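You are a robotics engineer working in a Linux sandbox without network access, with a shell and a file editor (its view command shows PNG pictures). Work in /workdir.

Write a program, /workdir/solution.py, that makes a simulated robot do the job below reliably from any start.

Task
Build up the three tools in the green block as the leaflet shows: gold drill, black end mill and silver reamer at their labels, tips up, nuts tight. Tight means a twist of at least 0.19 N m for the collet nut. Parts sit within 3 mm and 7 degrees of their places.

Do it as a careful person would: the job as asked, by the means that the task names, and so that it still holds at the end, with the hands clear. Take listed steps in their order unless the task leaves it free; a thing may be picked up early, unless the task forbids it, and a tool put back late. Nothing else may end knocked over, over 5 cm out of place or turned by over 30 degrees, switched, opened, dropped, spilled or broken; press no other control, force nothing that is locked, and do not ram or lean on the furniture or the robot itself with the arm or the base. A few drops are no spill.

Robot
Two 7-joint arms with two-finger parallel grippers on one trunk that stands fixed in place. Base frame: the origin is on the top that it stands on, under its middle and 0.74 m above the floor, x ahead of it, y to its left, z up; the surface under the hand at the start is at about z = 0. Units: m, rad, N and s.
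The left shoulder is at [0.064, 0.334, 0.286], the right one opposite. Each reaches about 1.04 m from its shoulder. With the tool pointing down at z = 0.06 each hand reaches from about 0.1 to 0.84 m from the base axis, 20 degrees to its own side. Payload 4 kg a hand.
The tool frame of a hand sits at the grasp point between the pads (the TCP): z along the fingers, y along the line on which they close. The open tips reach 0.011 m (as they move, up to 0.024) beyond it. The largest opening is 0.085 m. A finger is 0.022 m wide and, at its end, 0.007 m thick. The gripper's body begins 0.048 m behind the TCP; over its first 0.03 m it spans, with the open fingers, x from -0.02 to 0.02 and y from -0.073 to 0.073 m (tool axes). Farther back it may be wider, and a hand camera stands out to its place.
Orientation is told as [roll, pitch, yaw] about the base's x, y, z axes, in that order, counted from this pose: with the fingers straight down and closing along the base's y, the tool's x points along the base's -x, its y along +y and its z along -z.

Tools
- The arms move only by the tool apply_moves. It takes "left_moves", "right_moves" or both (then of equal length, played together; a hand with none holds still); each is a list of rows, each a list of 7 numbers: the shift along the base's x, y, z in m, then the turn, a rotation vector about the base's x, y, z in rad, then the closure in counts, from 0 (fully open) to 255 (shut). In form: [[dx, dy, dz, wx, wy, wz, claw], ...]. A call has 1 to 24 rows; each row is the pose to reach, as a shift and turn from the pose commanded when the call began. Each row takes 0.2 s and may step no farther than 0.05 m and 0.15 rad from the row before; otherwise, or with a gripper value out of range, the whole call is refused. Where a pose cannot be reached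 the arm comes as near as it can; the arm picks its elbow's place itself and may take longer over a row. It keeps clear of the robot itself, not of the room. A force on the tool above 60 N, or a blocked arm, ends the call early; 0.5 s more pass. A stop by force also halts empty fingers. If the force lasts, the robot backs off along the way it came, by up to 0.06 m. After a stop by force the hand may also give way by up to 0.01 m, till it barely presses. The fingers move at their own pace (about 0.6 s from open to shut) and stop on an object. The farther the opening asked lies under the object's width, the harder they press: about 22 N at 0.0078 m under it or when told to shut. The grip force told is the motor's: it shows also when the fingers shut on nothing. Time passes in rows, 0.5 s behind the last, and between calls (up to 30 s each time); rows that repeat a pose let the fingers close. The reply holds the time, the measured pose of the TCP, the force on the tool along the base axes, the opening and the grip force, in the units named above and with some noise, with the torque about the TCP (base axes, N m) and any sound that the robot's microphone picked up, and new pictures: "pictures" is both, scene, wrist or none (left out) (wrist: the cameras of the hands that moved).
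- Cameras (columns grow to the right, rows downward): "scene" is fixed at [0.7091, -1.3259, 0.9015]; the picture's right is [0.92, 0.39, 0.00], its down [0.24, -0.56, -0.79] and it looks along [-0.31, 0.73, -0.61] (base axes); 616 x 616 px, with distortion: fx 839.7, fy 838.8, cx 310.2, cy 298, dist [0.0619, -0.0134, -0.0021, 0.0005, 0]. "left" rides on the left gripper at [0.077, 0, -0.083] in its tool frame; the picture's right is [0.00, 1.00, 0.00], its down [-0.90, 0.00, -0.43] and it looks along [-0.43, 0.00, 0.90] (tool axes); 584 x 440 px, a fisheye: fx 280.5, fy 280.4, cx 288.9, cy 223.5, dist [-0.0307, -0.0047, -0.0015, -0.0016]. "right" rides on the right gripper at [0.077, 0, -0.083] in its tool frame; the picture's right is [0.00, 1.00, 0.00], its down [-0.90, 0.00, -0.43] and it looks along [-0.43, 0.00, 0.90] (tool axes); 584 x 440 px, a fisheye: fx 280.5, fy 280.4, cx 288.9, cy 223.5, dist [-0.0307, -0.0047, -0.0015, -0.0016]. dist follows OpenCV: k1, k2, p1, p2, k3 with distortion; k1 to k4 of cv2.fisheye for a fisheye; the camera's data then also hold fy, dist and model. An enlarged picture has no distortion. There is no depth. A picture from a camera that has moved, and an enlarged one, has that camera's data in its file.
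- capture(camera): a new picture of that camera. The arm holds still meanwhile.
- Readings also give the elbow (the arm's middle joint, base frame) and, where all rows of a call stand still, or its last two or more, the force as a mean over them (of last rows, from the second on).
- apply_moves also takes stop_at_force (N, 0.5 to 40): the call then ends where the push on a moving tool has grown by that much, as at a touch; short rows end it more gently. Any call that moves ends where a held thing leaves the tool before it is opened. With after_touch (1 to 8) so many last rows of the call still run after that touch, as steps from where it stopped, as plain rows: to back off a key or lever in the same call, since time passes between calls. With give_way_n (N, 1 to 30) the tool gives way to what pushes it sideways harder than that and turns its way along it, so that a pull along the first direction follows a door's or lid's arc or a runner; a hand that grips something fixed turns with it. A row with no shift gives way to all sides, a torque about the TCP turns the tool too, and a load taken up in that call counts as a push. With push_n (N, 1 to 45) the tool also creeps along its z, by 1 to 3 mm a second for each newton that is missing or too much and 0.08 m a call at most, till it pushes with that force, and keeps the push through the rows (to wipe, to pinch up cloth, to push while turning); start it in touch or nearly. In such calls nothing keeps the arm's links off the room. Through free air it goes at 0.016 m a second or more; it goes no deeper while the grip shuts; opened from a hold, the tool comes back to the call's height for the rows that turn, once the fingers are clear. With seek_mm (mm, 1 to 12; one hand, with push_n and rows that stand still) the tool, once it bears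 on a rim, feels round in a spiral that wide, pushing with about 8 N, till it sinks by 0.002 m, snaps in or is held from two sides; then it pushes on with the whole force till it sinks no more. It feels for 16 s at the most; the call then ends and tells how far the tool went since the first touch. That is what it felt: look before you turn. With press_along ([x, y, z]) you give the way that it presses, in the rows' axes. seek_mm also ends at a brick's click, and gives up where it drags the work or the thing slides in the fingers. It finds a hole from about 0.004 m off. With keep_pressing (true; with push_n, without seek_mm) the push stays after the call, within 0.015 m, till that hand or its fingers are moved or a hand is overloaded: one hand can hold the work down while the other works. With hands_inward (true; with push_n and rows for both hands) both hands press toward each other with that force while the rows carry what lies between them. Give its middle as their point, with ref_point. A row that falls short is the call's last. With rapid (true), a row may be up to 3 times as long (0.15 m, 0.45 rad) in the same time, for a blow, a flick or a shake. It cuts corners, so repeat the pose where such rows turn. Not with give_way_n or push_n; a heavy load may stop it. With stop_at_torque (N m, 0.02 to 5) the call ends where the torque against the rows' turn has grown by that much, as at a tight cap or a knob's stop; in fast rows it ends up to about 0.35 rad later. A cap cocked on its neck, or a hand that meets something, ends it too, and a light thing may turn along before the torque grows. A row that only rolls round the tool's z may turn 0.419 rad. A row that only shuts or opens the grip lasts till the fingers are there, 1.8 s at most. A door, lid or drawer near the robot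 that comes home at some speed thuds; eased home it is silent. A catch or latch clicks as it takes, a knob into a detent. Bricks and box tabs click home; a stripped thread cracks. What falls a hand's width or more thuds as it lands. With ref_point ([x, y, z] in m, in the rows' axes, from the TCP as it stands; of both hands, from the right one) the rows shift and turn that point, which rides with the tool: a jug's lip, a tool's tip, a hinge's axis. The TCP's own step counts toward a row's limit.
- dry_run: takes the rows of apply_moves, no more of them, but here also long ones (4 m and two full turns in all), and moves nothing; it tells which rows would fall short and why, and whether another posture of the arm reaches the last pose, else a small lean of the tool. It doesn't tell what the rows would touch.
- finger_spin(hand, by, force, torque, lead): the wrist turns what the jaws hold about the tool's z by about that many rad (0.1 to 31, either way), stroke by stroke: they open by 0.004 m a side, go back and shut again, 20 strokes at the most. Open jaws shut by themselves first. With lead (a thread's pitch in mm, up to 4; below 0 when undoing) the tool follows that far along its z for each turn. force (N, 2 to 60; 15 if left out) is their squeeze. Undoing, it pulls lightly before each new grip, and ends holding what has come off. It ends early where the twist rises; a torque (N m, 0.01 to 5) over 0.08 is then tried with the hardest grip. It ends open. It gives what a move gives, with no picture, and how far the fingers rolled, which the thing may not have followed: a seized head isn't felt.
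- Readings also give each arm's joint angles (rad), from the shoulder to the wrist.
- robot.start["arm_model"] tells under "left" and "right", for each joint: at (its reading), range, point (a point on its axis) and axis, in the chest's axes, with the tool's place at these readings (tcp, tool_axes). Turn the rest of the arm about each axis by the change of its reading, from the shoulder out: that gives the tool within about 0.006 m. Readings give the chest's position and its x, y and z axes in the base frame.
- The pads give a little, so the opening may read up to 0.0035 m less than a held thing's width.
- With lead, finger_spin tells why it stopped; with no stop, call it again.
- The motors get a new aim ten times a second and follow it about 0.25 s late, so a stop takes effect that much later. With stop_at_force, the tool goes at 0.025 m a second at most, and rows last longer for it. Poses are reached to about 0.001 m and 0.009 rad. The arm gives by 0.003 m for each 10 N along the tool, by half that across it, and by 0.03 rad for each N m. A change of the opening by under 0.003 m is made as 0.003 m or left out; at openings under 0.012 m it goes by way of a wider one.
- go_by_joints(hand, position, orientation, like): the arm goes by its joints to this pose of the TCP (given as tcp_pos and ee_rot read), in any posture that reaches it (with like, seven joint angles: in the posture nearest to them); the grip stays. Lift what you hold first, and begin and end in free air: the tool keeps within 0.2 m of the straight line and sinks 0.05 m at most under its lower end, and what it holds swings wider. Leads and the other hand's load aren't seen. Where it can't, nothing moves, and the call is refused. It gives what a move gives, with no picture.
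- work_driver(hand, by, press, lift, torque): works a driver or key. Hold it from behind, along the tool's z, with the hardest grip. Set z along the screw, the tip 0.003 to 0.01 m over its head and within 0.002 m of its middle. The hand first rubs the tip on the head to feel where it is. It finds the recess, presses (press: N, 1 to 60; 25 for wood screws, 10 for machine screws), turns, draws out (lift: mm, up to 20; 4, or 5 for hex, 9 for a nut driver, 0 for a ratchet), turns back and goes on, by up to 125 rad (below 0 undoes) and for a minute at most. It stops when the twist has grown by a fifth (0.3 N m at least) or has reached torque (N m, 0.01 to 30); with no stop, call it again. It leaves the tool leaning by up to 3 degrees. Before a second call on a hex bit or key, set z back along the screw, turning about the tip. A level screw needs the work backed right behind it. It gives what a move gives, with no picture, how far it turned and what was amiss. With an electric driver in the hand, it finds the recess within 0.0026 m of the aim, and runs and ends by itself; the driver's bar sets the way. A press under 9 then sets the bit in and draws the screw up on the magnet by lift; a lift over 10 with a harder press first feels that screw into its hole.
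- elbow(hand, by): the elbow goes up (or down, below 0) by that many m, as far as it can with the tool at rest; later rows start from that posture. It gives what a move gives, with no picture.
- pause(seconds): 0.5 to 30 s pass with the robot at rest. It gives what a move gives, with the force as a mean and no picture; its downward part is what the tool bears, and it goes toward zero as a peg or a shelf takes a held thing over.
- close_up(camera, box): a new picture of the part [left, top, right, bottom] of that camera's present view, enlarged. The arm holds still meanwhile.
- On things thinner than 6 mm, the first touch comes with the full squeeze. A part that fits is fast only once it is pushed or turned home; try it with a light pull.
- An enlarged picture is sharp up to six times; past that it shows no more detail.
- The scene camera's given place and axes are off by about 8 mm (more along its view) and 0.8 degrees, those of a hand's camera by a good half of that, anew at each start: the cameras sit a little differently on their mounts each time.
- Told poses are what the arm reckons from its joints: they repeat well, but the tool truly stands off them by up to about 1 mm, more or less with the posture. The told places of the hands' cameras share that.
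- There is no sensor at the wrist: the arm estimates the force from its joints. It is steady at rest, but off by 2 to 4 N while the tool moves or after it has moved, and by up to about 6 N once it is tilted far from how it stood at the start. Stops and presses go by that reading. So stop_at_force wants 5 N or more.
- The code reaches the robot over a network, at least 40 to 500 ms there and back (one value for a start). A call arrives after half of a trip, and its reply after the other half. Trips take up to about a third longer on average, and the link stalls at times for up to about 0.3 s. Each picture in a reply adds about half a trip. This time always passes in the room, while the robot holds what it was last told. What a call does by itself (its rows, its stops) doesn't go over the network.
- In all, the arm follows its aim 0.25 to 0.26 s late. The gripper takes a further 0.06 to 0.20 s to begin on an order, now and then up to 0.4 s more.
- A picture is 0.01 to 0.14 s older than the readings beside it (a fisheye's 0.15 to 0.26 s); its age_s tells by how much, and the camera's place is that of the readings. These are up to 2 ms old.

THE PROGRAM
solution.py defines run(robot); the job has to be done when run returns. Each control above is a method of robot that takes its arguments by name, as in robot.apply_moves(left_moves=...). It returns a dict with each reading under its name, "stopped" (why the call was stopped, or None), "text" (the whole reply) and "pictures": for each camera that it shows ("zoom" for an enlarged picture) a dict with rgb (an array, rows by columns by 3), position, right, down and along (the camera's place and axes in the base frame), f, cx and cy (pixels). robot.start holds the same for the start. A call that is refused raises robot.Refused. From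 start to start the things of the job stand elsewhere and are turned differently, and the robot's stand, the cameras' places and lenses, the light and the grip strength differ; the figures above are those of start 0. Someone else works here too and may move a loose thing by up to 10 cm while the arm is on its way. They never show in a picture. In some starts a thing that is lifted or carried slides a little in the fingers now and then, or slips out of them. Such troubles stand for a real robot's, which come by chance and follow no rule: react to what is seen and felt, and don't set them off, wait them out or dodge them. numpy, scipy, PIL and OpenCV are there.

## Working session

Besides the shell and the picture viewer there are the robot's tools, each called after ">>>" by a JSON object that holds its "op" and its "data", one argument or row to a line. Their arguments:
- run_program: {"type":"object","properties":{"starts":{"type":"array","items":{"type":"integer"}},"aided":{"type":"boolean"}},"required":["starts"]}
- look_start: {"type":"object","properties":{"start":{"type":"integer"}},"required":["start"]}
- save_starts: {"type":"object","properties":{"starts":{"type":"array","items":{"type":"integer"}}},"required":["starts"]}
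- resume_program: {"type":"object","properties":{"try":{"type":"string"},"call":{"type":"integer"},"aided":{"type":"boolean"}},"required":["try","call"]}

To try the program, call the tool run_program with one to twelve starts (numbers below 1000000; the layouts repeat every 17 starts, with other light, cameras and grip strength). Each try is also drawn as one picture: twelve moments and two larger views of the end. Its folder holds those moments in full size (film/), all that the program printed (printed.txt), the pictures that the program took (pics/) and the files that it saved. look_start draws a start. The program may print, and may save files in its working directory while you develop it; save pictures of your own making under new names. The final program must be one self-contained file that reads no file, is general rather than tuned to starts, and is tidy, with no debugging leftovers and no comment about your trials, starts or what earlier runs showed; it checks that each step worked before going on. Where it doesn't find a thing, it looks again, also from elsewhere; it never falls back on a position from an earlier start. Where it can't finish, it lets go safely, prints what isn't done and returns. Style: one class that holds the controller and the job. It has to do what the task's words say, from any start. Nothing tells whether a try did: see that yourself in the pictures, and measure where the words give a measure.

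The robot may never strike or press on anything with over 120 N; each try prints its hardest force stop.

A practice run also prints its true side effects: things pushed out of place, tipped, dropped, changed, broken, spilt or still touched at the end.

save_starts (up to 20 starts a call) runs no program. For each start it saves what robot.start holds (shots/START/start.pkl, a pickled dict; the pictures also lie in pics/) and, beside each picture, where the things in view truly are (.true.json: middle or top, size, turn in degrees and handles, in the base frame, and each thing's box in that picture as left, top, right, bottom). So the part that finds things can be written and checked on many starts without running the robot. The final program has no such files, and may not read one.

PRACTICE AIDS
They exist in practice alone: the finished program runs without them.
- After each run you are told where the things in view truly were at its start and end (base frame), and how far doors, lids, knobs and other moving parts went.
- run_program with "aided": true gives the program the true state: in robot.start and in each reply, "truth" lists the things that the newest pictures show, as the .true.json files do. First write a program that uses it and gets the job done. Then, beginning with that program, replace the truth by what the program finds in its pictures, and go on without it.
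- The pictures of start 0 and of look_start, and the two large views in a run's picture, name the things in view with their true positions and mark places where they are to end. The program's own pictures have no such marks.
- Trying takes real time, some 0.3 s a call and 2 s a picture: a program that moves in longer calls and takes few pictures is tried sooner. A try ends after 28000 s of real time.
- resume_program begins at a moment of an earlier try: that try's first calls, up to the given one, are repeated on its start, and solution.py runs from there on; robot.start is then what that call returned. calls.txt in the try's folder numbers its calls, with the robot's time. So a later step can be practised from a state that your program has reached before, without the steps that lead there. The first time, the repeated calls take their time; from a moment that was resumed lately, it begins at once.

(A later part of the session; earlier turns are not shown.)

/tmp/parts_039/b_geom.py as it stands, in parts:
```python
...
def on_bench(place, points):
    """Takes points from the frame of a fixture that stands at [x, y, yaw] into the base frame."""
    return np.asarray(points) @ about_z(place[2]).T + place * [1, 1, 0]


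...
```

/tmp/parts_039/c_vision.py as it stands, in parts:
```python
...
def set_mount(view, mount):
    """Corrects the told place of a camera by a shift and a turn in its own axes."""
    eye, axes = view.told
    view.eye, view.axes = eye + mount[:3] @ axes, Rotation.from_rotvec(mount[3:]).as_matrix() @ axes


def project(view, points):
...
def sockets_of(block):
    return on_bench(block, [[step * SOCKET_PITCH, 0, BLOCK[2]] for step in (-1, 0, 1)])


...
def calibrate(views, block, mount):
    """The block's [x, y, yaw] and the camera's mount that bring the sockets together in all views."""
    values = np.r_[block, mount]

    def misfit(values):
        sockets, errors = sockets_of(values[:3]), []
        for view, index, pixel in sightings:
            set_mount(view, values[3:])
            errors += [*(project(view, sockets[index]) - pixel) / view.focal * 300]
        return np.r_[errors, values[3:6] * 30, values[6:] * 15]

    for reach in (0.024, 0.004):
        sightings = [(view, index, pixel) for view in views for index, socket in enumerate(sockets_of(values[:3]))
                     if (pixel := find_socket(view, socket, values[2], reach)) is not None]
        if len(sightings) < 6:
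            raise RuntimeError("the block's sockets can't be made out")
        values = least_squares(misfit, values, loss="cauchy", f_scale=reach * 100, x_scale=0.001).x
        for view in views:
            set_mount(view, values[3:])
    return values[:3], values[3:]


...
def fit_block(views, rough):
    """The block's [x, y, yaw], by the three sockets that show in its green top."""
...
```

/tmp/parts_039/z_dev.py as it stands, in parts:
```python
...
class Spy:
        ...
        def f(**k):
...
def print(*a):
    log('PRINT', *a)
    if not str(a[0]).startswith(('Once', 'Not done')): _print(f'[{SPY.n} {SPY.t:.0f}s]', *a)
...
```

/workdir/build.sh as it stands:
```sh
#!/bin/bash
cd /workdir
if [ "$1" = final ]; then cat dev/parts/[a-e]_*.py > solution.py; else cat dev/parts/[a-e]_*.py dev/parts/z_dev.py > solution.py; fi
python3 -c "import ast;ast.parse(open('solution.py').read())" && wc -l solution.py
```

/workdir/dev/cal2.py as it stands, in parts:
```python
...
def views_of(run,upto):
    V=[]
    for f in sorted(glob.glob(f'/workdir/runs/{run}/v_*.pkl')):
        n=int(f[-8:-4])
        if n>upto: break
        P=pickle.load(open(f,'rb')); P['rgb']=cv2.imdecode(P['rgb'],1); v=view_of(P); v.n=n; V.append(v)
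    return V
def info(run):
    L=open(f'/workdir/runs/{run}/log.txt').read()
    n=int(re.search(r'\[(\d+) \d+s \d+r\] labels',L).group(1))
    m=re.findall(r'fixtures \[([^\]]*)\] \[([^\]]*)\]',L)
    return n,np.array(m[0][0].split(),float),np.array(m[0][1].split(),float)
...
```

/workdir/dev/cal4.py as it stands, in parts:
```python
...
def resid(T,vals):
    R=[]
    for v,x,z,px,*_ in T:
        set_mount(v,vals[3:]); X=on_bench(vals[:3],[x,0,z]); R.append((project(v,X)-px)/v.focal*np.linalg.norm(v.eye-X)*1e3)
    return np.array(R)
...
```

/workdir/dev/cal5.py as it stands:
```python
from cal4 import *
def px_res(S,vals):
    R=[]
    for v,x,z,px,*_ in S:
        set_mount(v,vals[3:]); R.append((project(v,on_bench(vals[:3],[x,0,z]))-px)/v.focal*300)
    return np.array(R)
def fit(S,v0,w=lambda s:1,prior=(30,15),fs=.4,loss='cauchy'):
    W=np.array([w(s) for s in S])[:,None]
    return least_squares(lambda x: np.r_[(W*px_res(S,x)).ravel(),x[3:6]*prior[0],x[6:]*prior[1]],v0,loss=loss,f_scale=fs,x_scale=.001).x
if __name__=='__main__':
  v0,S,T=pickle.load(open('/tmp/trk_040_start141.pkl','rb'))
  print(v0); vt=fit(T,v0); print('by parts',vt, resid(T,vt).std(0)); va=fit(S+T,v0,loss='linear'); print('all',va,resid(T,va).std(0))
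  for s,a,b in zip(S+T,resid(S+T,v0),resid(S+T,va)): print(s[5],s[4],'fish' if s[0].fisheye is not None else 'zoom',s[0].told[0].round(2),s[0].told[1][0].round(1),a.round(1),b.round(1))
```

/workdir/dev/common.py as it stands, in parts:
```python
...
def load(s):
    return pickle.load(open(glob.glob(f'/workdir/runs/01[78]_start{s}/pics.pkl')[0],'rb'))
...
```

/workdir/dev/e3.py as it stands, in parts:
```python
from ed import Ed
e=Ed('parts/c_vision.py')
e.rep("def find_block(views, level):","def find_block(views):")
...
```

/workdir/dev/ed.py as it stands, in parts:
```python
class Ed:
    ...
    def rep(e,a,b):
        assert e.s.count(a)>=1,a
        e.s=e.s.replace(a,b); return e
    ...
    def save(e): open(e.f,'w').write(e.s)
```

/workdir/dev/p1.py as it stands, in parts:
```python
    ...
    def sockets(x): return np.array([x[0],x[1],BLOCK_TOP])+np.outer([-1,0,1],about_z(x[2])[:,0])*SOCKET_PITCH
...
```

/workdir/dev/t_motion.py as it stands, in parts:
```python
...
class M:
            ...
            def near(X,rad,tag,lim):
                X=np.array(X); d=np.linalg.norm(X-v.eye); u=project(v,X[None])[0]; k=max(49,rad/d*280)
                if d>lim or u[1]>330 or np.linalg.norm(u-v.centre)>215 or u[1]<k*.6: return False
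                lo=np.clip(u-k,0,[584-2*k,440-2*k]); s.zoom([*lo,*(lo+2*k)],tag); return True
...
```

```bash
cd /workdir/dev; sed -n 460,910p parts/e_job.py; cat cal2.py
```

```text
    def name_cutters(self):
        cutters = [part for part in self.loose if part.kind in LABELS]
        placed = [part.kind for part in self.known_parts()[len(self.loose):]]
        kinds = [kind for kind in LABELS if kind not in placed]
        if cutters:
            scores = np.array([[cutter.colours[kind] for kind in kinds] for cutter in cutters])
            for cutter, column in zip(cutters, best_pairing(scores)):
                cutter.kind = kinds[column]

    # ------------------------------------------------------------ taking and placing

    def due(self, socket):
        """The kind of part that goes next into the socket."""
        return ("chuck", "collet", socket.cutter, "nut", None)[len(socket.stack)]

    def axis_of(self, socket):
        """Where the socket's axis meets the bench: by the last part that was put in."""
        return socket.stack[-1].foot * [1, 1, 0] if socket.stack else on_bench(self.block, [socket.x, 0, 0])

    def placings(self, held, socket, headings):
        """For each heading: the pose in which to let go of the held part, the pose above that to come by,
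        and the clearance between the two."""
        kind, width = KINDS[held.kind], width_of(held)
        lean = [np.arctan2(held.axis[1], -held.axis[2]), np.arcsin(held.axis[0])]
        seated = poses_holding(held.foot, self.axis_of(socket) + kind.seat * UP,
                               np.c_[np.tile(lean, (len(headings), 1)), headings])
        spheres = np.unique(np.vstack([hand_spheres(width), hand_spheres(width + PLAY)]), axis=0)
        drop = max(kind.rim + 0.001 - lowest(spheres, seated[0]), 0)
        top = max([TRAVEL_HEIGHT] + [part.foot[2] + length_of(part.kind) for part in socket.stack])
        rise = top + SLIDE + 0.01 - kind.seat
        gaps = self.clearance_above(raised(seated, drop), rise - drop, spheres, [*socket.stack, self.unseated])
        return raised(seated, drop), raised(seated, rise), gaps - (drop > 0.018 or held.grip != kind.grips[0])

    def rest_for(self, kind, lean):
        """The most upright rest in which a hand that leans so over a part can put it down, and what that costs."""
        rests = np.array([rest for rest in KINDS[kind].rests if rest[0] or kind not in LABELS])
        tilts = np.abs(np.abs(lean)[..., None] - rests[:, 0])
        costs = rests[:, 0] + tilts / 2 + 10 * np.maximum(tilts - 0.9, 0)
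        return rests[costs.argmin(-1)], costs.min(-1)

    def grasps(self, part, socket=None):
        """Yields (cost, pose of the grasp, pose above it), the best first; with a socket, only such as let the part
        be placed there. The pads lie along the part; the hand may lean over it and come from any side."""
        kind, spheres = KINDS[part.kind], hand_spheres(width_of(part) + PLAY)
        choices = grid(kind.depths, HEADINGS - np.pi, HEADINGS)
        turns = frame_along(part.axis, UP if is_lying(part) else (1, 0, 0))
        turns = turns @ Rotation.from_euler("yz", choices[:, 1:]).as_matrix()
        depth, lean, _ = choices.T
        overlap = depth * np.abs(np.sin(lean)) + 0.011 * np.abs(np.cos(lean))
        usable = (turns[:, 2, 2] > np.cos(MOST_LEAN)) & (np.abs(turns[:, 2, 1]) < 0.6) & (overlap > 0.003)
        usable &= (np.abs(lean) < MOST_LEAN) & (part.grip == kind.grips[0]) | (not socket)
        (depth, lean, _), turns = choices[usable].T, turns[usable]
        if not usable.any():
            return
        points = np.outer(tip_reach(width_of(part)) - depth, UP)
        poses = poses_holding(points, grip_of(part), Rotation.from_matrix(turns).as_euler("xyz"))
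        joints, tilts = joints_of(self.shoulder, poses), np.arccos(turns[:, 2, 2].clip(-1, 1))
        room = room_of(joints)
        costs = np.maximum(np.abs(lean), tilts) if socket else tilts / 2 + self.rest_for(part.kind, lean)[1]
        costs += 30 * (kind.depths[0] - depth) + 0.5 * np.abs(turns[:, 2, 1]) - 5 * np.minimum(room, 0.04)
        costs += 0.02 * np.abs(joints[:, 5] - self.joints()[5])
        heights = lowest(spheres, poses)
        order = np.array([index for index in np.argsort(costs) if room[index] > 0 and heights[index] > 0], int)
        rises = max(TRAVEL_HEIGHT, spheres_of(part)[:, 2].max() + 0.012) - heights

        @lru_cache(maxsize=None)
        def can_place(reach, lean):
            held = copy(part)
            held.axis = np.array([np.sin(lean), 0, -np.cos(lean)])
            held.foot = reach * UP - part.grip * held.axis
            return self.placings(held, socket, self.block[2] + HEADINGS)[2].max() > 0.004

        for first in range(0, len(order), 110):
            batch = order[first:first + 110]
            gaps = self.clearance_above(poses[batch], np.maximum(rises[batch], self.lift_of(part)), spheres, [part])
            found = [(costs[index] - 25 * min(gap, 0.012), poses[index], raised(poses[index], rises[index]))
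                     for index, gap in zip(batch, gaps)
                     if gap > 0.001 + 0.002 * self.touches and (not socket or can_place(points[index, 2], lean[index]))]
            yield from sorted(found, key=lambda grasp: grasp[0])

    def lift_of(self, part):
        """How far a part must be lifted to clear the things on the bench."""
        return max(TRAVEL_HEIGHT + SLIDE + 0.01 - spheres_of(part)[:, 2].min(), 0.085)

    def take_hold(self, part, socket=None):
        """Comes over the part, makes sure of where it is now, and grips it; tells whether it was in reach."""
        self.grip(width_of(part) + PLAY)
        for _ in range(3):
            grasp = next((grasp for _, grasp, above in islice(self.grasps(part, socket), self.touches, 24, 3)
                          if self.travel(above, [grasp])), None)
            if grasp is None:
                return False
            view = self.close_up(middle_of(part), 0.035 + length_of(part.kind) / 3)
            turns = [0.06 * UP] * is_lying(part)
            seen = settle(refine(part, [view], 0.003 * np.eye(3)[:2], turns, (0.006, 0.003)), [view])
            if certainty(seen, [view]) < 0.1:
                self.forget(part, in_vain=True)
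                self.unseated = None
                raise RuntimeError(f"the {part.kind} is no longer where it was")
            shift, turn = grip_of(seen) - grip_of(part), np.linalg.norm(seen.axis - part.axis)
            vars(part).update(vars(seen))
            if np.linalg.norm(shift) < 0.004 and turn < 0.05:
                break
        grasp = grasp + np.r_[shift, 0, 0, 0]
        self.move(self.line_to(raised(grasp, self.pose()[2] - grasp[2])))
        if self.follow(self.line_to(grasp, 0.006), stop_at_force=9):
            self.touches += 1
            self.forget(part)
            raise RuntimeError(f"the fingers touched something on their way to the {part.kind}")
        self.close_on(part)
        pose, axes = self.pose(), tool_axes(self.pose())
        self.held, self.taken_from = moved(part, axes.T, -pose[:3] @ axes), pose
        self.held.foot[1], self.held.hidden = 0.0, 0.0
        self.held.axis = unit(self.held.axis * [1, 0, 1])
        self.loose, self.unseated, self.touches = [other for other in self.loose if other is not part], None, 0
        return True

    def take(self, part, socket=None):
        if self.take_hold(part, socket):
            self.move(self.line_to(raised(self.pose(), self.lift_of(part)), 0.015))
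        return bool(self.held)

    def drag_out(self, part, grip):
        """Pulls a lying part into the open, with the pads at this height on it; tells whether it could."""
        usual, part.grip = part.grip, grip
        try:
            if not self.take_hold(part):
                return False
        finally:
            part.grip = usual
        ways = np.pad(about_z(HEADINGS)[:, :, 0], ((0, 0), (0, 3)))
        gaps = [self.clearance(self.pose() + far * ways, self.spheres(), floor=-1) for far in np.linspace(0.01, 0.1, 7)]
        merits = self.merit_of(middle_of(part) + 0.1 * ways[:, :3])
        way = ways[np.argmax(10 * np.minimum(np.min(gaps, axis=0), 0.002) + np.minimum(gaps[-1], 0.07) + merits)]
        self.follow(self.line_to(self.pose() + 0.1 * way, 0.005), stop_at_force=9)
        dragged = moved(self.held, tool_axes(self.pose()), self.pose()[:3])
        self.loose.append(make_part(part.kind, dragged.foot, dragged.axis))
        self.let_go(raised(self.pose(), 0.11))
        return True

    def pushing_poses(self, part, shift, on_top):
        """Poses, the most upright first, from which the shut fingers can move a part by so much:
        behind it, or with their lowest point on its top."""
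        spheres, middle, way = self.spheres(), middle_of(part), unit(shift[:3])
        choices = grid([-0.008, 0, 0.008], [-0.45, 0, 0.45], [-0.8, -0.4, 0, 0.4, 0.8], HEADINGS[::3])
        choices = choices[np.argsort(np.abs(choices) @ [50, 1, 1, 0])]
        poses = poses_holding(tip_reach(0) * UP, middle, choices[:, 1:])
        if on_top:
            centres = sphere_centres(spheres, poses)
            poses[:, :3] += middle - (softmax(-centres[..., 2:] / 0.001, axis=1) * centres).sum(1)
        else:
            behind = ((middle - spheres_of(part)[:, :3]) @ way).max() + 0.018
            poses[:, :3] += np.outer(choices[:, 0], np.cross(way, UP)) - behind * way
        height = radius_of(part.kind, length_of(part.kind) / 2) + 0.002 if on_top else -0.003
        poses[:, 2] += middle[2] + height - lowest(spheres, poses)
        poses = poses[self.clearance_above(poses, np.full(len(poses), 0.13), spheres, [part] * on_top) > 0.001]
        for share in np.linspace(0, 1, 9)[1:]:
            poses = poses[self.clearance(poses + share * shift, spheres, [part]) > 0.001] if len(poses) else poses
        return poses

    def push_out(self, part, far):
        """Moves a hemmed-in part so far towards the open with the shut fingers: from behind, or lengthwise with a
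        light press on its top. Tells whether there was a way."""
        self.grip(0)
        steps, ways = np.linspace(0, far, 9)[:, None], about_z(HEADINGS)[:, :, 0]
        gaps = np.min([distance(spheres_of(part)[:, :3] + (steps * ways[:, None])[..., None, :]).min(-1)
                       for distance in self.obstacles([part])], axis=0)
        ways = ways[gaps.min(1) > np.minimum(gaps[:, 0], 0.003) - 0.001]
        merits = self.merit_of((middle_of(part) + 0.9 * far * ways) * [1, 1, 0] + 0.004 * UP)
        pushes = [(merit, np.r_[far * way, 0, 0, 0], False) for merit, way in zip(merits, ways)]
        pushes += [(merit - 0.01, 0.6 * shift, True) for (merit, shift, _), way in zip(pushes, ways)
                   if abs(way @ part.axis) > 0.92]
        for _, shift, on_top in sorted(pushes, key=lambda push: -push[0]):
            for pose in self.pushing_poses(part, shift, on_top)[:9:3]:
                if self.travel(raised(pose, 0.13), [pose, pose + shift]):
                    self.forget(part, in_vain=True)
                    self.strewn = True
                    if on_top:
                        self.lower(pose)
                        path = self.pose() + np.outer(np.linspace(-0.5, 1, 24).clip(0), shift)
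                        self.follow(path, push_n=5, press_along=[0, 0, -1])
                    elif not self.follow(self.line_to(pose, 0.006), stop_at_force=9):
                        self.follow(self.line_to(pose + shift, 0.004), stop_at_force=9)
                    self.follow(self.line_to(raised(self.pose() - shift / 20, 0.13), 0.015))
                    return True
        return False

    def set_down(self, socket):
        """Puts the held part down in the open, as upright as the hand can, and turned so that it is easy to take."""
        lean, choices = np.arctan2(self.held.axis[0], -self.held.axis[2]), []
        (tilt, height), _ = self.rest_for(self.held.kind, lean)
        spots = self.spots_round(on_bench(self.block, [0, -0.03, 0]), 0.8, 0.28)
        spots = spots[spots[:, 2] == 0][::23] + height * UP
        angles = grid([0], [lean - np.copysign(tilt, lean)], HEADINGS[::3])
        poses = np.array([poses_holding(middle_of(self.held), spot, angles) for spot in spots])
        merits = self.merit_of(spots) + [min(room_of(joints_of(self.shoulder, each)).max(), 0.04) for each in poses]
        for _ in range(8):
            best, merit = merits.argmax(), merits.max()
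            merits[np.linalg.norm(spots - spots[best], axis=1) < 0.05] = -1
            gaps = self.clearance_above(raised(poses[best], 0.004), 0.15, hand_spheres(width_of(self.held) + PLAY), ())
            for pose, gap in zip(poses[best][gaps > 0.001], gaps[gaps > 0.001]):
                part = moved(self.held, tool_axes(pose), pose[:3])
                part = make_part(part.kind, part.foot, part.axis)
                grasp = next(self.grasps(part, socket), None) or next(self.grasps(part), [9])
                choices.append((grasp[0] - 25 * min(gap, 0.012) - 10 * merit, pose, part))
        for _, pose, part in sorted(choices, key=lambda choice: choice[0])[:12]:
            above = raised(pose, self.lift_of(part))
            if self.travel(above, [pose]):
                self.lower(raised(pose, -0.001))
                self.let_go(above)
                return self.loose.append(part)
        self.put_back()

    def put_back(self):
        """Puts the held part down where it was taken."""
        above, self.stock_known = raised(self.taken_from, 0.14), False
        if not self.travel(above):
            raise RuntimeError(f"there is no room to put the {self.held.kind} down")
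        self.lower(self.taken_from)
        self.let_go(above)

    def let_go(self, above):
        opening, self.held = width_of(self.held) + PLAY, None
        self.grip(opening)
        self.move(self.line_to(above, 0.015))

    def come_over(self, socket):
        """Brings the held part upright over the socket; tells whether it got there."""
        if -self.held.axis[2] < np.cos(MOST_LEAN + 0.1):
            return False
        poses, aboves, gaps = self.placings(self.held, socket, self.block[2] + HEADINGS)
        joints = joints_of(self.shoulder, poses)
        costs = 0.1 * np.abs(joints[:, 5] - self.joints()[5])
        costs -= 25 * np.minimum(gaps, 0.02) + 10 * np.minimum(room_of(joints), 0.04)
        best = [index for index in np.argsort(costs) if gaps[index] > 0.002]
        return any(self.travel(aboves[index], [poses[index]]) for index in best[:12:2])

    def place(self, socket):
        """Lowers the held part into the socket and lets go. Where it meets the rim, it is tried a little aside."""
        name, kind = self.held.kind, KINDS[self.held.kind]
        (release,), (above,), _ = self.placings(self.held, socket, self.pose()[5:])
        foot = (tool_axes(release) @ self.held.foot)[2]
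        release = raised(release, -0.002 * (release[2] + foot < kind.seat + 0.0005))
        for step in range(12):
            aside = np.r_[0.0008 * np.sqrt(step) * about_z(2.4 * step)[:, 0], 0, 0, 0]
            self.move(self.line_to(above + aside))
            self.lower(release + aside)
            if self.pose()[2] + foot < kind.sunk:
                if name == "chuck" and self.pose()[2] + foot > kind.seat + 0.003:
                    self.unseated = make_part(name, self.axis_of(socket) + (kind.seat + KEY_HEIGHT) * UP)
                return self.let_go(above + aside)
            self.move(self.line_to(above + aside))
        self.set_down(socket)
        raise RuntimeError(f"the {name} does not go in")

    def sighting(self, name, socket, heights):
        """The part on the socket's axis, with its foot at one of these heights, that two close-ups show best."""
        base = self.axis_of(socket)
        point = base + (KINDS[name].seat + 0.6 * length_of(name)) * UP
        views = [self.close_up(point, 0.06)]
        side = 0.8 * UP - 0.6 * unit((views[0].eye - point) * [1, 1, 0] @ about_z(1.2))
        views += filter(None, [self.look_at(point, 0.06, side, views)])
        fits = [refine(set_in(name, base, height), views, 0.0007 * np.eye(3), 0.02 * np.eye(3)[:2], (0.002,), 0.01)
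                for height in heights]
        return max(fits, key=lambda fit: fit.score), views

    def check_seat(self, socket):
        name = self.due(socket)
        kind = KINDS[name]
        rises = [0] if name in LABELS else np.arange(0, min(max(kind.rim - kind.seat, 0.012), 0.02), 0.003)
        self.unseated = None
        for _ in range(2):
            part, views = self.sighting(name, socket, np.add(kind.seat, rises))
            crown = [outline_match(name, part.foot[None], part.axis[None], view, 0.002, kind.crown) for view in views]
            if np.mean(crown) > kind.clear:
                break
        else:
            self.strewn = True
            self.forget(part)
            raise RuntimeError(f"the {name} does not show in its place")
        if part.foot[2] > kind.seat + 0.004 or part.axis[2] < np.cos(0.12):
            self.unseated = part
            raise RuntimeError(f"the {name} does not sit right")
        part = set_in(name, middle_of(part), kind.seat)
        socket.stack.append(refine(part, views, 0.0007 * np.eye(3)[:2], weight=0.01))

    def make_room(self, part):
        """Shifts a part that can't be taken where it is, or takes up a neighbour that may be in the way."""
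        ends = [0.012] if part.kind == "chuck" else [0.008, length_of(part.kind) - 0.008] * (part.kind in LABELS)
        if abs(part.axis[2]) < 0.5 and any(self.drag_out(part, grip) for grip in ends):
            return
        for other in sorted(self.loose, key=lambda other: np.linalg.norm(middle_of(other) - middle_of(part))):
            near = np.linalg.norm(middle_of(other) - middle_of(part)) < 0.09
            if near and other is not part and not other.hidden and self.take(other):
                return
        self.touches = 0
        if part.hidden or part is self.unseated or not any(self.push_out(part, far) for far in (0.08, 0.04)):
            self.forget(part)
            raise RuntimeError(f"the {part.kind} is out of reach")

    def install(self, socket):
        """Puts in the part that is due; of several, the one that is easiest to take.
        One that lies awkwardly is only put down anew."""
        name = self.due(socket)
        if not self.held and not (self.unseated and name == "chuck"):
            parts = [self.unseated] if self.unseated else [part for part in self.loose if part.kind == name]
            part = min(parts, key=lambda part: next(self.grasps(part, socket), [np.inf])[0])
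            if not self.take(part, socket) and not self.take(part):
                return self.make_room(part)
        if self.held:
            if self.held.kind != name or not self.come_over(socket):
                return self.set_down(socket if self.held.kind == name else None)
            self.place(socket)
        if self.unseated and name == "chuck":
            self.turn_home(socket)
        self.check_seat(socket)

    # ------------------------------------------------------------ turning

    def come_round(self, socket, part, middle, top):
        """Brings the open fingers down round a part in the socket, at the height of middle; returns a run of poses,
        as long and as upright as there is room for, that turns it clockwise. The part lies as deep between the pads
        as the top of the tool allows, since they squeeze harder there."""
        self.grip(width_of(part) + PLAY)
        headings, strokes = -0.13 * np.arange(70), []
        for lean in np.radians([0, 10, -10, 20, -20, 30, -30]):
            point = max((top - middle) * np.cos(lean) + 0.005 * abs(np.sin(lean)) + 0.0025 - PALM_DEPTH, 0.003) * UP
            poses = poses_holding(point, self.axis_of(socket) + middle * UP, grid([0], [lean], headings))
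            gaps = self.clearance_above(poses, 0.08, self.spheres(), [*socket.stack, part])
            gaps = np.minimum(gaps, room_of(joints_of(self.shoulder, poses)))
            for count in (22, 16, 10, 7):
                least = np.lib.stride_tricks.sliding_window_view(gaps, count).min(1)
                if least.max() > 0.002:
                    strokes.append((abs(lean) - 0.02 * count, poses[least.argmax():][:count]))
        for _, stroke in sorted(strokes, key=lambda item: item[0])[:8]:
            if self.travel(raised(stroke[0], 0.085), list(stroke[::3])):
                if self.follow(self.line_to(stroke[0], 0.006), stop_at_force=9):
                    raise RuntimeError(f"the fingers touched something on their way to the {part.kind}")
                return stroke
        raise RuntimeError(f"the hand can't get round the {part.kind}")

    def turn_home(self, socket):
        """Presses the chuck onto the keys and turns it, by half a turn at the most, until its slots drop over them."""
        chuck, level = self.unseated, KINDS["chuck"].seat + KEY_HEIGHT
        stroke = self.come_round(socket, chuck, level + chuck.grip, level + length_of("chuck"))
        for index in islice(cycle(range(0, len(stroke) - 3, 3)), 10):
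            if index == 0:
                self.grip(width_of(chuck) + PLAY)
                self.follow(self.line_to(stroke[0]))
                self.close_on(chuck)
            path, height = np.linspace(stroke[index], stroke[index + 3], 9)[1:], self.pose()[2]
            self.follow(raised(path, height - stroke[0, 2]), push_n=6, press_along=[0, 0, -1])
            if self.pose()[2] < max(height - 0.0025, stroke[0, 2] - 0.0055):
                break
        self.grip(width_of(chuck) + PLAY)
        self.move(self.line_to(raised(self.pose(), 0.06), 0.015))

    def swing(self, poses):
        """Turns through the poses. They count from the first one, so that a load does not draw the hand aside."""
        if self.call("apply_moves", **self.rows(poses[1:], poses[0]), rapid=True):
            raise RuntimeError("the hand was stopped in its turn")

    def twist_along(self, poses):
        """Turns through the poses one by one; returns the mean reading of the twist."""
        readings = []
        for first in range(len(poses) - 1):
            self.swing(poses[first:first + 2])
            readings.append(self.reading("torque")[2])
        return np.mean(readings)

    def tighten(self, socket):
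        """Screws the nut down stroke by stroke until the pads slip on it, then checks its twist and its height."""
        (cutter, nut), home = socket.stack[2:], KINDS["nut"].seat - THREAD_LENGTH
        stroke = self.come_round(socket, nut, home + 0.012, cutter.foot[2] + length_of(cutter.kind))
        stroke = raised(stroke, np.linspace(0, -0.001, len(stroke)))[::3]
        turns = max(nut.foot[2] - home, 0) / THREAD_PITCH + 0.5
        for _ in np.arange(0, turns * 2 * np.pi, stroke[0, 5] - stroke[-1, 5]):
            self.close_on(nut)
            self.swing(stroke)
            self.grip(width_of(nut) + PLAY)
            self.swing(stroke[::-1])
        steps = np.linspace(stroke[0], stroke[2], 9)
        idle = self.twist_along(steps)
        self.swing(stroke[2::-1])
        self.close_on(nut)
        twist = self.twist_along(steps) - idle
        self.grip(width_of(nut) + PLAY)
        self.move(self.line_to(raised(self.pose(), 0.06), 0.015))
        seen, _ = self.sighting("nut", socket, home + np.arange(-0.003, 0.011, 0.003))
        nut.foot[2], is_down = seen.foot[2], seen.foot[2] < KINDS["nut"].seat - THREAD_PITCH
        if twist < TIGHT and not is_down:
            self.unseated = socket.stack.pop()
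            raise RuntimeError("the nut has not caught its thread")
        if twist < TIGHT or not is_down:
            raise RuntimeError("the nut is not tight yet")
        socket.tight = True

    # ------------------------------------------------------------ the job

    def next_step(self):
        """The first step of the leaflet that is not yet done, or None."""
        if not self.stock_known and not self.held:
            return self.take_stock
        for level in range(4):
            for socket in self.sockets:
                if len(socket.stack) == level:
                    return partial(self.install, socket)
                if level == 3 and not socket.tight:
                    return partial(self.tighten, socket)
        return None

    def build(self):
        self.choose_hand()
        attempts, troubled = Counter(), False
        while step := self.back_off if troubled else self.next_step():
            progress = sum(len(socket.stack) + socket.tight for socket in self.sockets)
            attempts[progress] += 1
            if attempts[progress] > 40:
                raise RuntimeError("this step has been tried too often")
            try:
                step()
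                troubled = False
            except (RuntimeError, self.robot.Refused) as trouble:
                print(f"Once more: {trouble}.")
                troubled = True

    def leave(self):
        """Sets down what is still held, where it was taken, and takes the hand clear."""
        with suppress(RuntimeError, self.robot.Refused):
            if self.held:
                self.put_back()
        with suppress(RuntimeError, self.robot.Refused):
            self.back_off()
            self.follow(self.line_to(raised(self.pose(), 0.05)))

    def run(self):
        try:
            self.build()
            print("The three tools are built and their nuts are tight.")
        except Exception as trouble:
            print(f"Stopped: {trouble}.")
            for socket in self.sockets:
                left = ["chuck", "collet", "cutter", "nut", "tightening"][len(socket.stack) + socket.tight:]
                print(f"Not done for the {socket.cutter or 'tool'}: {', '.join(left) or 'nothing'}.")
        if self.hand:
            self.leave()


def run(robot):
    ToolBuilder(robot).run()
from common import *
import re
def views_of(run,upto):
    V=[]
    for f in sorted(glob.glob(f'/workdir/runs/{run}/v_*.pkl')):
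        n=int(f[-8:-4])
        if n>upto: break
        P=pickle.load(open(f,'rb')); P['rgb']=cv2.imdecode(P['rgb'],1); v=view_of(P); v.n=n; V.append(v)
    return V
def info(run):
    L=open(f'/workdir/runs/{run}/log.txt').read()
    n=int(re.search(r'\[(\d+) \d+s \d+r\] labels',L).group(1))
    m=re.findall(r'fixtures \[([^\]]*)\] \[([^\]]*)\]',L)
    return n,np.array(m[0][0].split(),float),np.array(m[0][1].split(),float)
if __name__=='__main__':
  run=sys.argv[1]; n,block,mount=info(run); V=views_of(run,n)
  for v in V: set_mount(v,mount)
  b,m=calibrate(V,block,mount); print(b,m)
  ims=[]
  for v in V:
    for i,s in enumerate(sockets_of(b)):
        px=find_socket(v,s,b[2],.004)
        if px is None: continue
        d=np.linalg.norm(v.eye-s); r=(project(v,s)-px)/v.focal*d*1e3
        print(v.n,'fish' if v.fisheye is not None else 'zoom',i,'dist %.2f tilt %.2f'%(d,np.arccos(unit(v.eye-s)[2])),'off-axis %.2f'%np.arccos(unit(s-v.eye)@v.axes[2]),r.round(1))
        h=.035/d*v.focal[0]; M=np.array([[100/h,0,100-100/h*px[0]],[0,100/h,100-100/h*px[1]]]); im=cv2.warpAffine(v.rgb,M,(200,200))
        for u in project(v,s+SOCKET_RADIUS*about_z(np.arange(0,6.3,.3))[:,:,0]): cv2.circle(im,tuple(int(x) for x in M@[*u,1]),1,(255,0,0),-1)
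        cv2.putText(im,f'{v.n} {i}',(3,14),0,.5,(255,255,0),1); ims.append(im)
  ims+=[0*ims[0]]*(-len(ims)%7)
  Image.fromarray(np.vstack([np.hstack(ims[i:i+7]) for i in range(0,len(ims),7)])).save('/tmp/cal.png')
```

```bash
cd /workdir/dev; cat > cal6.py <<'E'
from cal5 import *
D={f[9:-4]:pickle.load(open(f,'rb')) for f in sorted(glob.glob('/tmp/trk_*.pkl'))}
def half(L):
    # emulate the half-pixel convention: pixel coordinates in the picture stay, centre moves
    out=[]
    for v,*r in L:
        w=SimpleNamespace(told=v.told,focal=v.focal,centre=v.centre-0.5,fisheye=v.fisheye); out.append((w,*r))
    return out
def dist(s,v0): return np.linalg.norm(s[0].told[0]-on_bench(v0[:3],[s[1],0,s[2]]))
variants={
 'now':dict(h=0),
 'half':dict(h=1),
 'half fs1':dict(h=1,fs=1.),
 'half soft':dict(h=1,loss='soft_l1',fs=.4),
 'half lin':dict(h=1,loss='linear'),
 'half mm':dict(h=1,mm=1),
 'half mm soft':dict(h=1,mm=1,loss='soft_l1'),
 'half inv soft':dict(h=1,mm=-1,loss='soft_l1'),
 'half fishhalf soft':dict(h=1,fw=.5,loss='soft_l1'),
 'half fishhalf':dict(h=1,fw=.5),
 'half prior2':dict(h=1,prior=(60,30)),
 'half prior2 soft':dict(h=1,prior=(60,30),loss='soft_l1'),
 'half prior.3 soft':dict(h=1,prior=(10,5),loss='soft_l1'),
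}
for name,o in variants.items():
    o=dict(o); h=o.pop('h'); mm=o.pop('mm',0); fw=o.pop('fw',1); E=[]
    for k,(v0,S,T) in D.items():
        if h: S,T=half(S),half(T)
        x=fit(S,v0,w=lambda s:(dist(s,v0)/.3)**mm*(fw if s[0].fisheye is not None else 1),**o)
        R=resid(T,x); E.append(np.sqrt((R**2).sum(1).mean()))
    E=np.array(E); print(f'{name:22s} mean {E.mean():.3f} max {E.max():.2f}',np.sort(E)[-5:].round(2),flush=True)
E
time python3 cal6.py
```

```text
now                    mean 0.909 max 2.74 [1.01 1.08 1.1  1.51 2.74]
half                   mean 0.938 max 2.64 [1.11 1.14 1.14 1.15 2.64]
half fs1               mean 0.923 max 2.02 [1.09 1.09 1.16 1.4  2.02]
half soft              mean 0.911 max 1.91 [1.08 1.1  1.14 1.4  1.91]
half lin               mean 0.926 max 1.77 [1.09 1.11 1.19 1.45 1.77]
half mm                mean 1.032 max 2.66 [1.12 1.23 1.27 1.62 2.66]
half mm soft           mean 1.012 max 2.29 [1.18 1.18 1.18 1.61 2.29]
half inv soft          mean 0.864 max 1.53 [1.04 1.11 1.16 1.23 1.53]
half fishhalf soft     mean 0.855 max 1.62 [1.11 1.12 1.16 1.18 1.62]
half fishhalf          mean 0.889 max 2.41 [1.04 1.1  1.1  1.18 2.41]
half prior2            mean 0.929 max 2.57 [1.09 1.13 1.13 1.14 2.57]
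half prior2 soft       mean 0.904 max 1.89 [1.06 1.1  1.13 1.37 1.89]
half prior.3 soft      mean 0.913 max 1.91 [1.09 1.1  1.14 1.42 1.91]
real	0m16.081s
user	0m15.668s
sys	0m0.106s
```

```bash
cd /workdir/dev; python3 - <<'E'
import re
s=open('cal6.py').read()
a=s.index('variants={'); b=s.index('for name,o')
s=s[:a]+'''variants={}
for h in (0,1):
  for mm in (-1,-2,-3):
    for fw in (1,.5):
      for loss in ('soft_l1',):
        variants[f'h{h} mm{mm} fw{fw} {loss}']=dict(h=h,mm=mm,fw=fw,loss=loss)
for fw in (.3,.15):
  for mm in (0,-1,-2):
    variants[f'h1 mm{mm} fw{fw} soft']=dict(h=1,mm=mm,fw=fw,loss='soft_l1')
variants['h1 mm-2 lin']=dict(h=1,mm=-2,loss='linear')
variants['h1 mm-2 cauchy 1']=dict(h=1,mm=-2,fs=1)
variants['h1 mm-2 cauchy 2']=dict(h=1,mm=-2,fs=2)
'''+s[b:]
open('cal7.py','w').write(s)
E
time python3 cal7.py
```

```text
h0 mm-1 fw1 soft_l1    mean 0.830 max 1.51 [0.98 1.04 1.09 1.2  1.51]
h0 mm-1 fw0.5 soft_l1  mean 0.825 max 1.57 [1.06 1.09 1.09 1.18 1.57]
h0 mm-2 fw1 soft_l1    mean 0.839 max 1.51 [1.02 1.09 1.11 1.11 1.51]
h0 mm-2 fw0.5 soft_l1  mean 0.858 max 1.70 [1.07 1.1  1.15 1.28 1.7 ]
h0 mm-3 fw1 soft_l1    mean 0.872 max 1.63 [1.08 1.1  1.12 1.15 1.63]
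h0 mm-3 fw0.5 soft_l1  mean 0.907 max 1.82 [1.17 1.19 1.23 1.34 1.82]
h1 mm-1 fw1 soft_l1    mean 0.864 max 1.53 [1.04 1.11 1.16 1.23 1.53]
h1 mm-1 fw0.5 soft_l1  mean 0.850 max 1.58 [1.11 1.11 1.13 1.28 1.58]
h1 mm-2 fw1 soft_l1    mean 0.860 max 1.51 [1.08 1.09 1.15 1.22 1.51]
h1 mm-2 fw0.5 soft_l1  mean 0.871 max 1.71 [1.09 1.11 1.21 1.35 1.71]
h1 mm-3 fw1 soft_l1    mean 0.878 max 1.60 [1.09 1.11 1.17 1.26 1.6 ]
h1 mm-3 fw0.5 soft_l1  mean 0.912 max 1.86 [1.12 1.13 1.28 1.39 1.86]
h1 mm0 fw0.3 soft      mean 0.847 max 1.62 [1.1  1.11 1.15 1.29 1.62]
h1 mm-1 fw0.3 soft     mean 0.859 max 1.68 [1.09 1.12 1.19 1.39 1.68]
h1 mm-2 fw0.3 soft     mean 0.891 max 1.83 [1.09 1.12 1.28 1.44 1.83]
h1 mm0 fw0.15 soft     mean 0.853 max 1.68 [1.08 1.13 1.19 1.43 1.68]
h1 mm-1 fw0.15 soft    mean 0.875 max 1.78 [1.08 1.13 1.25 1.51 1.78]
h1 mm-2 fw0.15 soft    mean 0.908 max 1.88 [1.14 1.16 1.33 1.53 1.88]
h1 mm-2 lin            mean 0.912 max 1.68 [1.12 1.15 1.21 1.23 1.68]
h1 mm-2 cauchy 1       mean 0.907 max 2.45 [1.09 1.1  1.16 1.23 2.45]
h1 mm-2 cauchy 2       mean 0.884 max 1.64 [1.11 1.13 1.19 1.24 1.64]
real	0m25.369s
user	0m25.331s
sys	0m0.036s
```

```bash
cd /workdir/dev; cp -r parts /tmp/parts_040; cat > /tmp/e.py <<'E'
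from ed import Ed
Ed('parts/c_vision.py').rep('''    """The block's [x, y, yaw] and the camera's mount that bring the sockets together in all views."""
''','''    """The block's [x, y, yaw] and the camera's mount that bring the sockets together in all views.
    Near views count for more, as the parts are judged from near."""
''').rep('''        for view, index, pixel in sightings:
            set_mount(view, values[3:])
            errors += [*(project(view, sockets[index]) - pixel) / view.focal * 300]
''','''        for view, index, pixel, distance in sightings:
            set_mount(view, values[3:])
            errors += [*(project(view, sockets[index]) - pixel) / view.focal * 90 / distance]
''').rep('''    for reach in (0.024, 0.004):
        sightings = [(view, index, pixel) for view in views for index, socket in enumerate(sockets_of(values[:3]))
''','''    for reach, loss in ((0.024, "cauchy"), (0.004, "soft_l1")):
        sightings = [(view, index, pixel, np.linalg.norm(view.eye - socket))
                     for view in views for index, socket in enumerate(sockets_of(values[:3]))
''').rep('loss="cauchy", f_scale','loss=loss, f_scale').save()
E
cp /tmp/e.py e_tmp.py; python3 e_tmp.py; rm e_tmp.py; cd ..; ./build.sh final; awk 'length>120' solution.py; cat dev/common.py | head -30
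```

```text
1620 solution.py
import sys,pickle,time,glob,os; sys.path.insert(0,'/workdir')
from mont import mont
for f in sorted(glob.glob('/workdir/dev/parts/[a-e]_*.py')): exec(compile(open(f).read(),f,'exec'))
np.set_printoptions(precision=4,suppress=True,linewidth=170)
def load(s):
    return pickle.load(open(glob.glob(f'/workdir/runs/01[78]_start{s}/pics.pkl')[0],'rb'))
def view_of(P,mount=np.zeros(6)):
    hand=()
    if 'pose' in P:
        sp=hand_spheres(P.get('width',0.0853)); hand=np.c_[P['pose'][:3]+sp[:,:3]@tool_axes(P['pose']).T,sp[:,3]]
    v=make_view(P,mount,hand); v.tag=P.get('tag'); return v
def truths(Ps):
    T={}
    for P in Ps:
        for t in P.get('truth') or []: T[(t['name'],*np.round(t['centre'],2))]=t
    return list(T.values())
STARTS=[1,2,3,4,5,6,7,9,10,12,13,16]
NAME={'collet chuck':'chuck','collet':'collet','collet nut':'nut','twist drill':'drill','end mill':'mill','reamer':'reamer'}
def draw(v,parts,im=None):
    im=v.rgb.copy() if im is None else im
    for p in parts:
        sight=unit(v.eye-p.foot-p.axis*length_of(p.kind)*.7); st=int(round(np.degrees(np.arccos(sight@p.axis))/4))
        X=contours(p.kind,p.hidden,64)[st][0]@frame_along(p.axis,sight).T+p.foot
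        for k,u in enumerate(project(v,X)): cv2.circle(im,(int(u[0]*16),int(u[1]*16)),20,(255,0,0) if k<64 else (0,255,255),-1,cv2.LINE_AA,4)
    return im
def loadv(f):
    P=pickle.load(open(f,'rb')); P['rgb']=cv2.imdecode(P['rgb'],cv2.IMREAD_UNCHANGED); v=view_of(P,P['mount']); v.P=P; return v
```

```bash
cd /workdir/dev; cat > cal8.py <<'E'
from cal4 import *
for run in sys.argv[1:]:
    n,block,mount=info(run); V=views_of(run,n); v0,S,T=pickle.load(open(f'/tmp/trk_{run}.pkl','rb'))
    wide=[v for v in V if v.fisheye is not None and v.n>1]
    b=fit_block(wide,block+[.01,-.01,.03]); last=max(v.n for v in wide)
    b,m=calibrate([v for v in V if 1<v.n<=last],b,np.zeros(6))
    for v in V: set_mount(v,m)
    b,m=calibrate([v for v in V if v.n>1],b,m)
    R0=resid(T,v0); R=resid(T,np.r_[b,m])
    print(run,'old %.2f new %.2f'%(np.sqrt((R0**2).sum(1).mean()),np.sqrt((R**2).sum(1).mean())),R.mean(0).round(2),(b-v0[:3]).round(4),flush=True)
E
R=($(ls /tmp/trk_*.pkl | sed 's/.*trk_//;s/.pkl//')); export OMP_NUM_THREADS=1; time (python3 cal8.py ${R[@]:0:11} > o1.txt 2>&1 & python3 cal8.py ${R[@]:11} > o2.txt 2>&1; wait); cat o1.txt o2.txt
```

```text
038_start122 old 1.01 new 1.03 [-0.61 -0.49] [ 0.      0.0001 -0.0004]
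038_start123 old 0.92 new 0.86 [ 0.2  -0.67] [ 0.     -0.0001 -0.0001]
038_start124 old 0.85 new 0.85 [ 0.42 -0.19] [0.     0.     0.0009]
038_start125 old 0.56 new 0.55 [ 0.02 -0.23] [ 0.     -0.      0.0004]
038_start126 old 0.84 new 0.80 [ 0.4  -0.41] [0.0001 0.     0.0001]
038_start127 old 0.60 new 0.61 [-0.11 -0.1 ] [ 0.     -0.     -0.0002]
038_start128 old 1.10 new 0.98 [-0.64 -0.37] [0.0001 0.0002 0.0034]
038_start129 old 0.63 new 0.63 [-0.34 -0.13] [0.     0.     0.0003]
038_start130 old 0.95 new 0.87 [-0.63 -0.34] [ 0.     -0.     -0.0002]
038_start131 old 0.63 new 0.61 [ 0.32 -0.27] [ 0.      0.     -0.0007]
038_start132 old 0.87 new 0.72 [-0.07 -0.29] [ 0.0001 -0.0002  0.    ]
038_start133 old 0.66 new 0.74 [0.37 0.02] [ 0.     -0.0001 -0.0004]
040_start134 old 0.97 new 0.95 [-0.61 -0.54] [-0.      0.      0.0001]
040_start138 old 0.74 new 0.78 [-0.57 -0.42] [0.     0.     0.0006]
040_start141 old 2.57 new 1.50 [-0.39 -0.78] [ 0.0005  0.0001 -0.0023]
040_start146 old 0.68 new 0.66 [ 0.07 -0.19] [-0.      0.     -0.0002]
040_start147 old 1.08 new 1.09 [ 0.13 -0.42] [-0.      0.      0.0001]
040_start148 old 0.54 new 0.59 [ 0.11 -0.21] [ 0.0001 -0.     -0.0001]
040_start149 old 0.65 new 0.64 [-0.15 -0.41] [ 0.      0.     -0.0005]
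040_start150 old 0.77 new 0.83 [ 0.31 -0.5 ] [ 0.0001 -0.     -0.0005]
040_start151 old 1.47 new 1.20 [-0.53 -0.22] [-0.      0.      0.0005]
040_start152 old 0.71 new 0.71 [-0.23 -0.3 ] [ 0.0001 -0.     -0.0002]
real	1m15.028s
user	2m26.438s
sys	0m0.946s
```

```bash
cd /workdir; ./build.sh final; awk 'length>120' solution.py; grep -n "open(\|pickle\|truth" solution.py; cp solution.py /tmp/solution_041.py; cp -r dev/parts /tmp/parts_041; df -h /workdir /tmp | tail -2
```

```text
1620 solution.py
/dev/vda        252G   14G   69G  17% /
/dev/vda        252G   14G   69G  17% /
```

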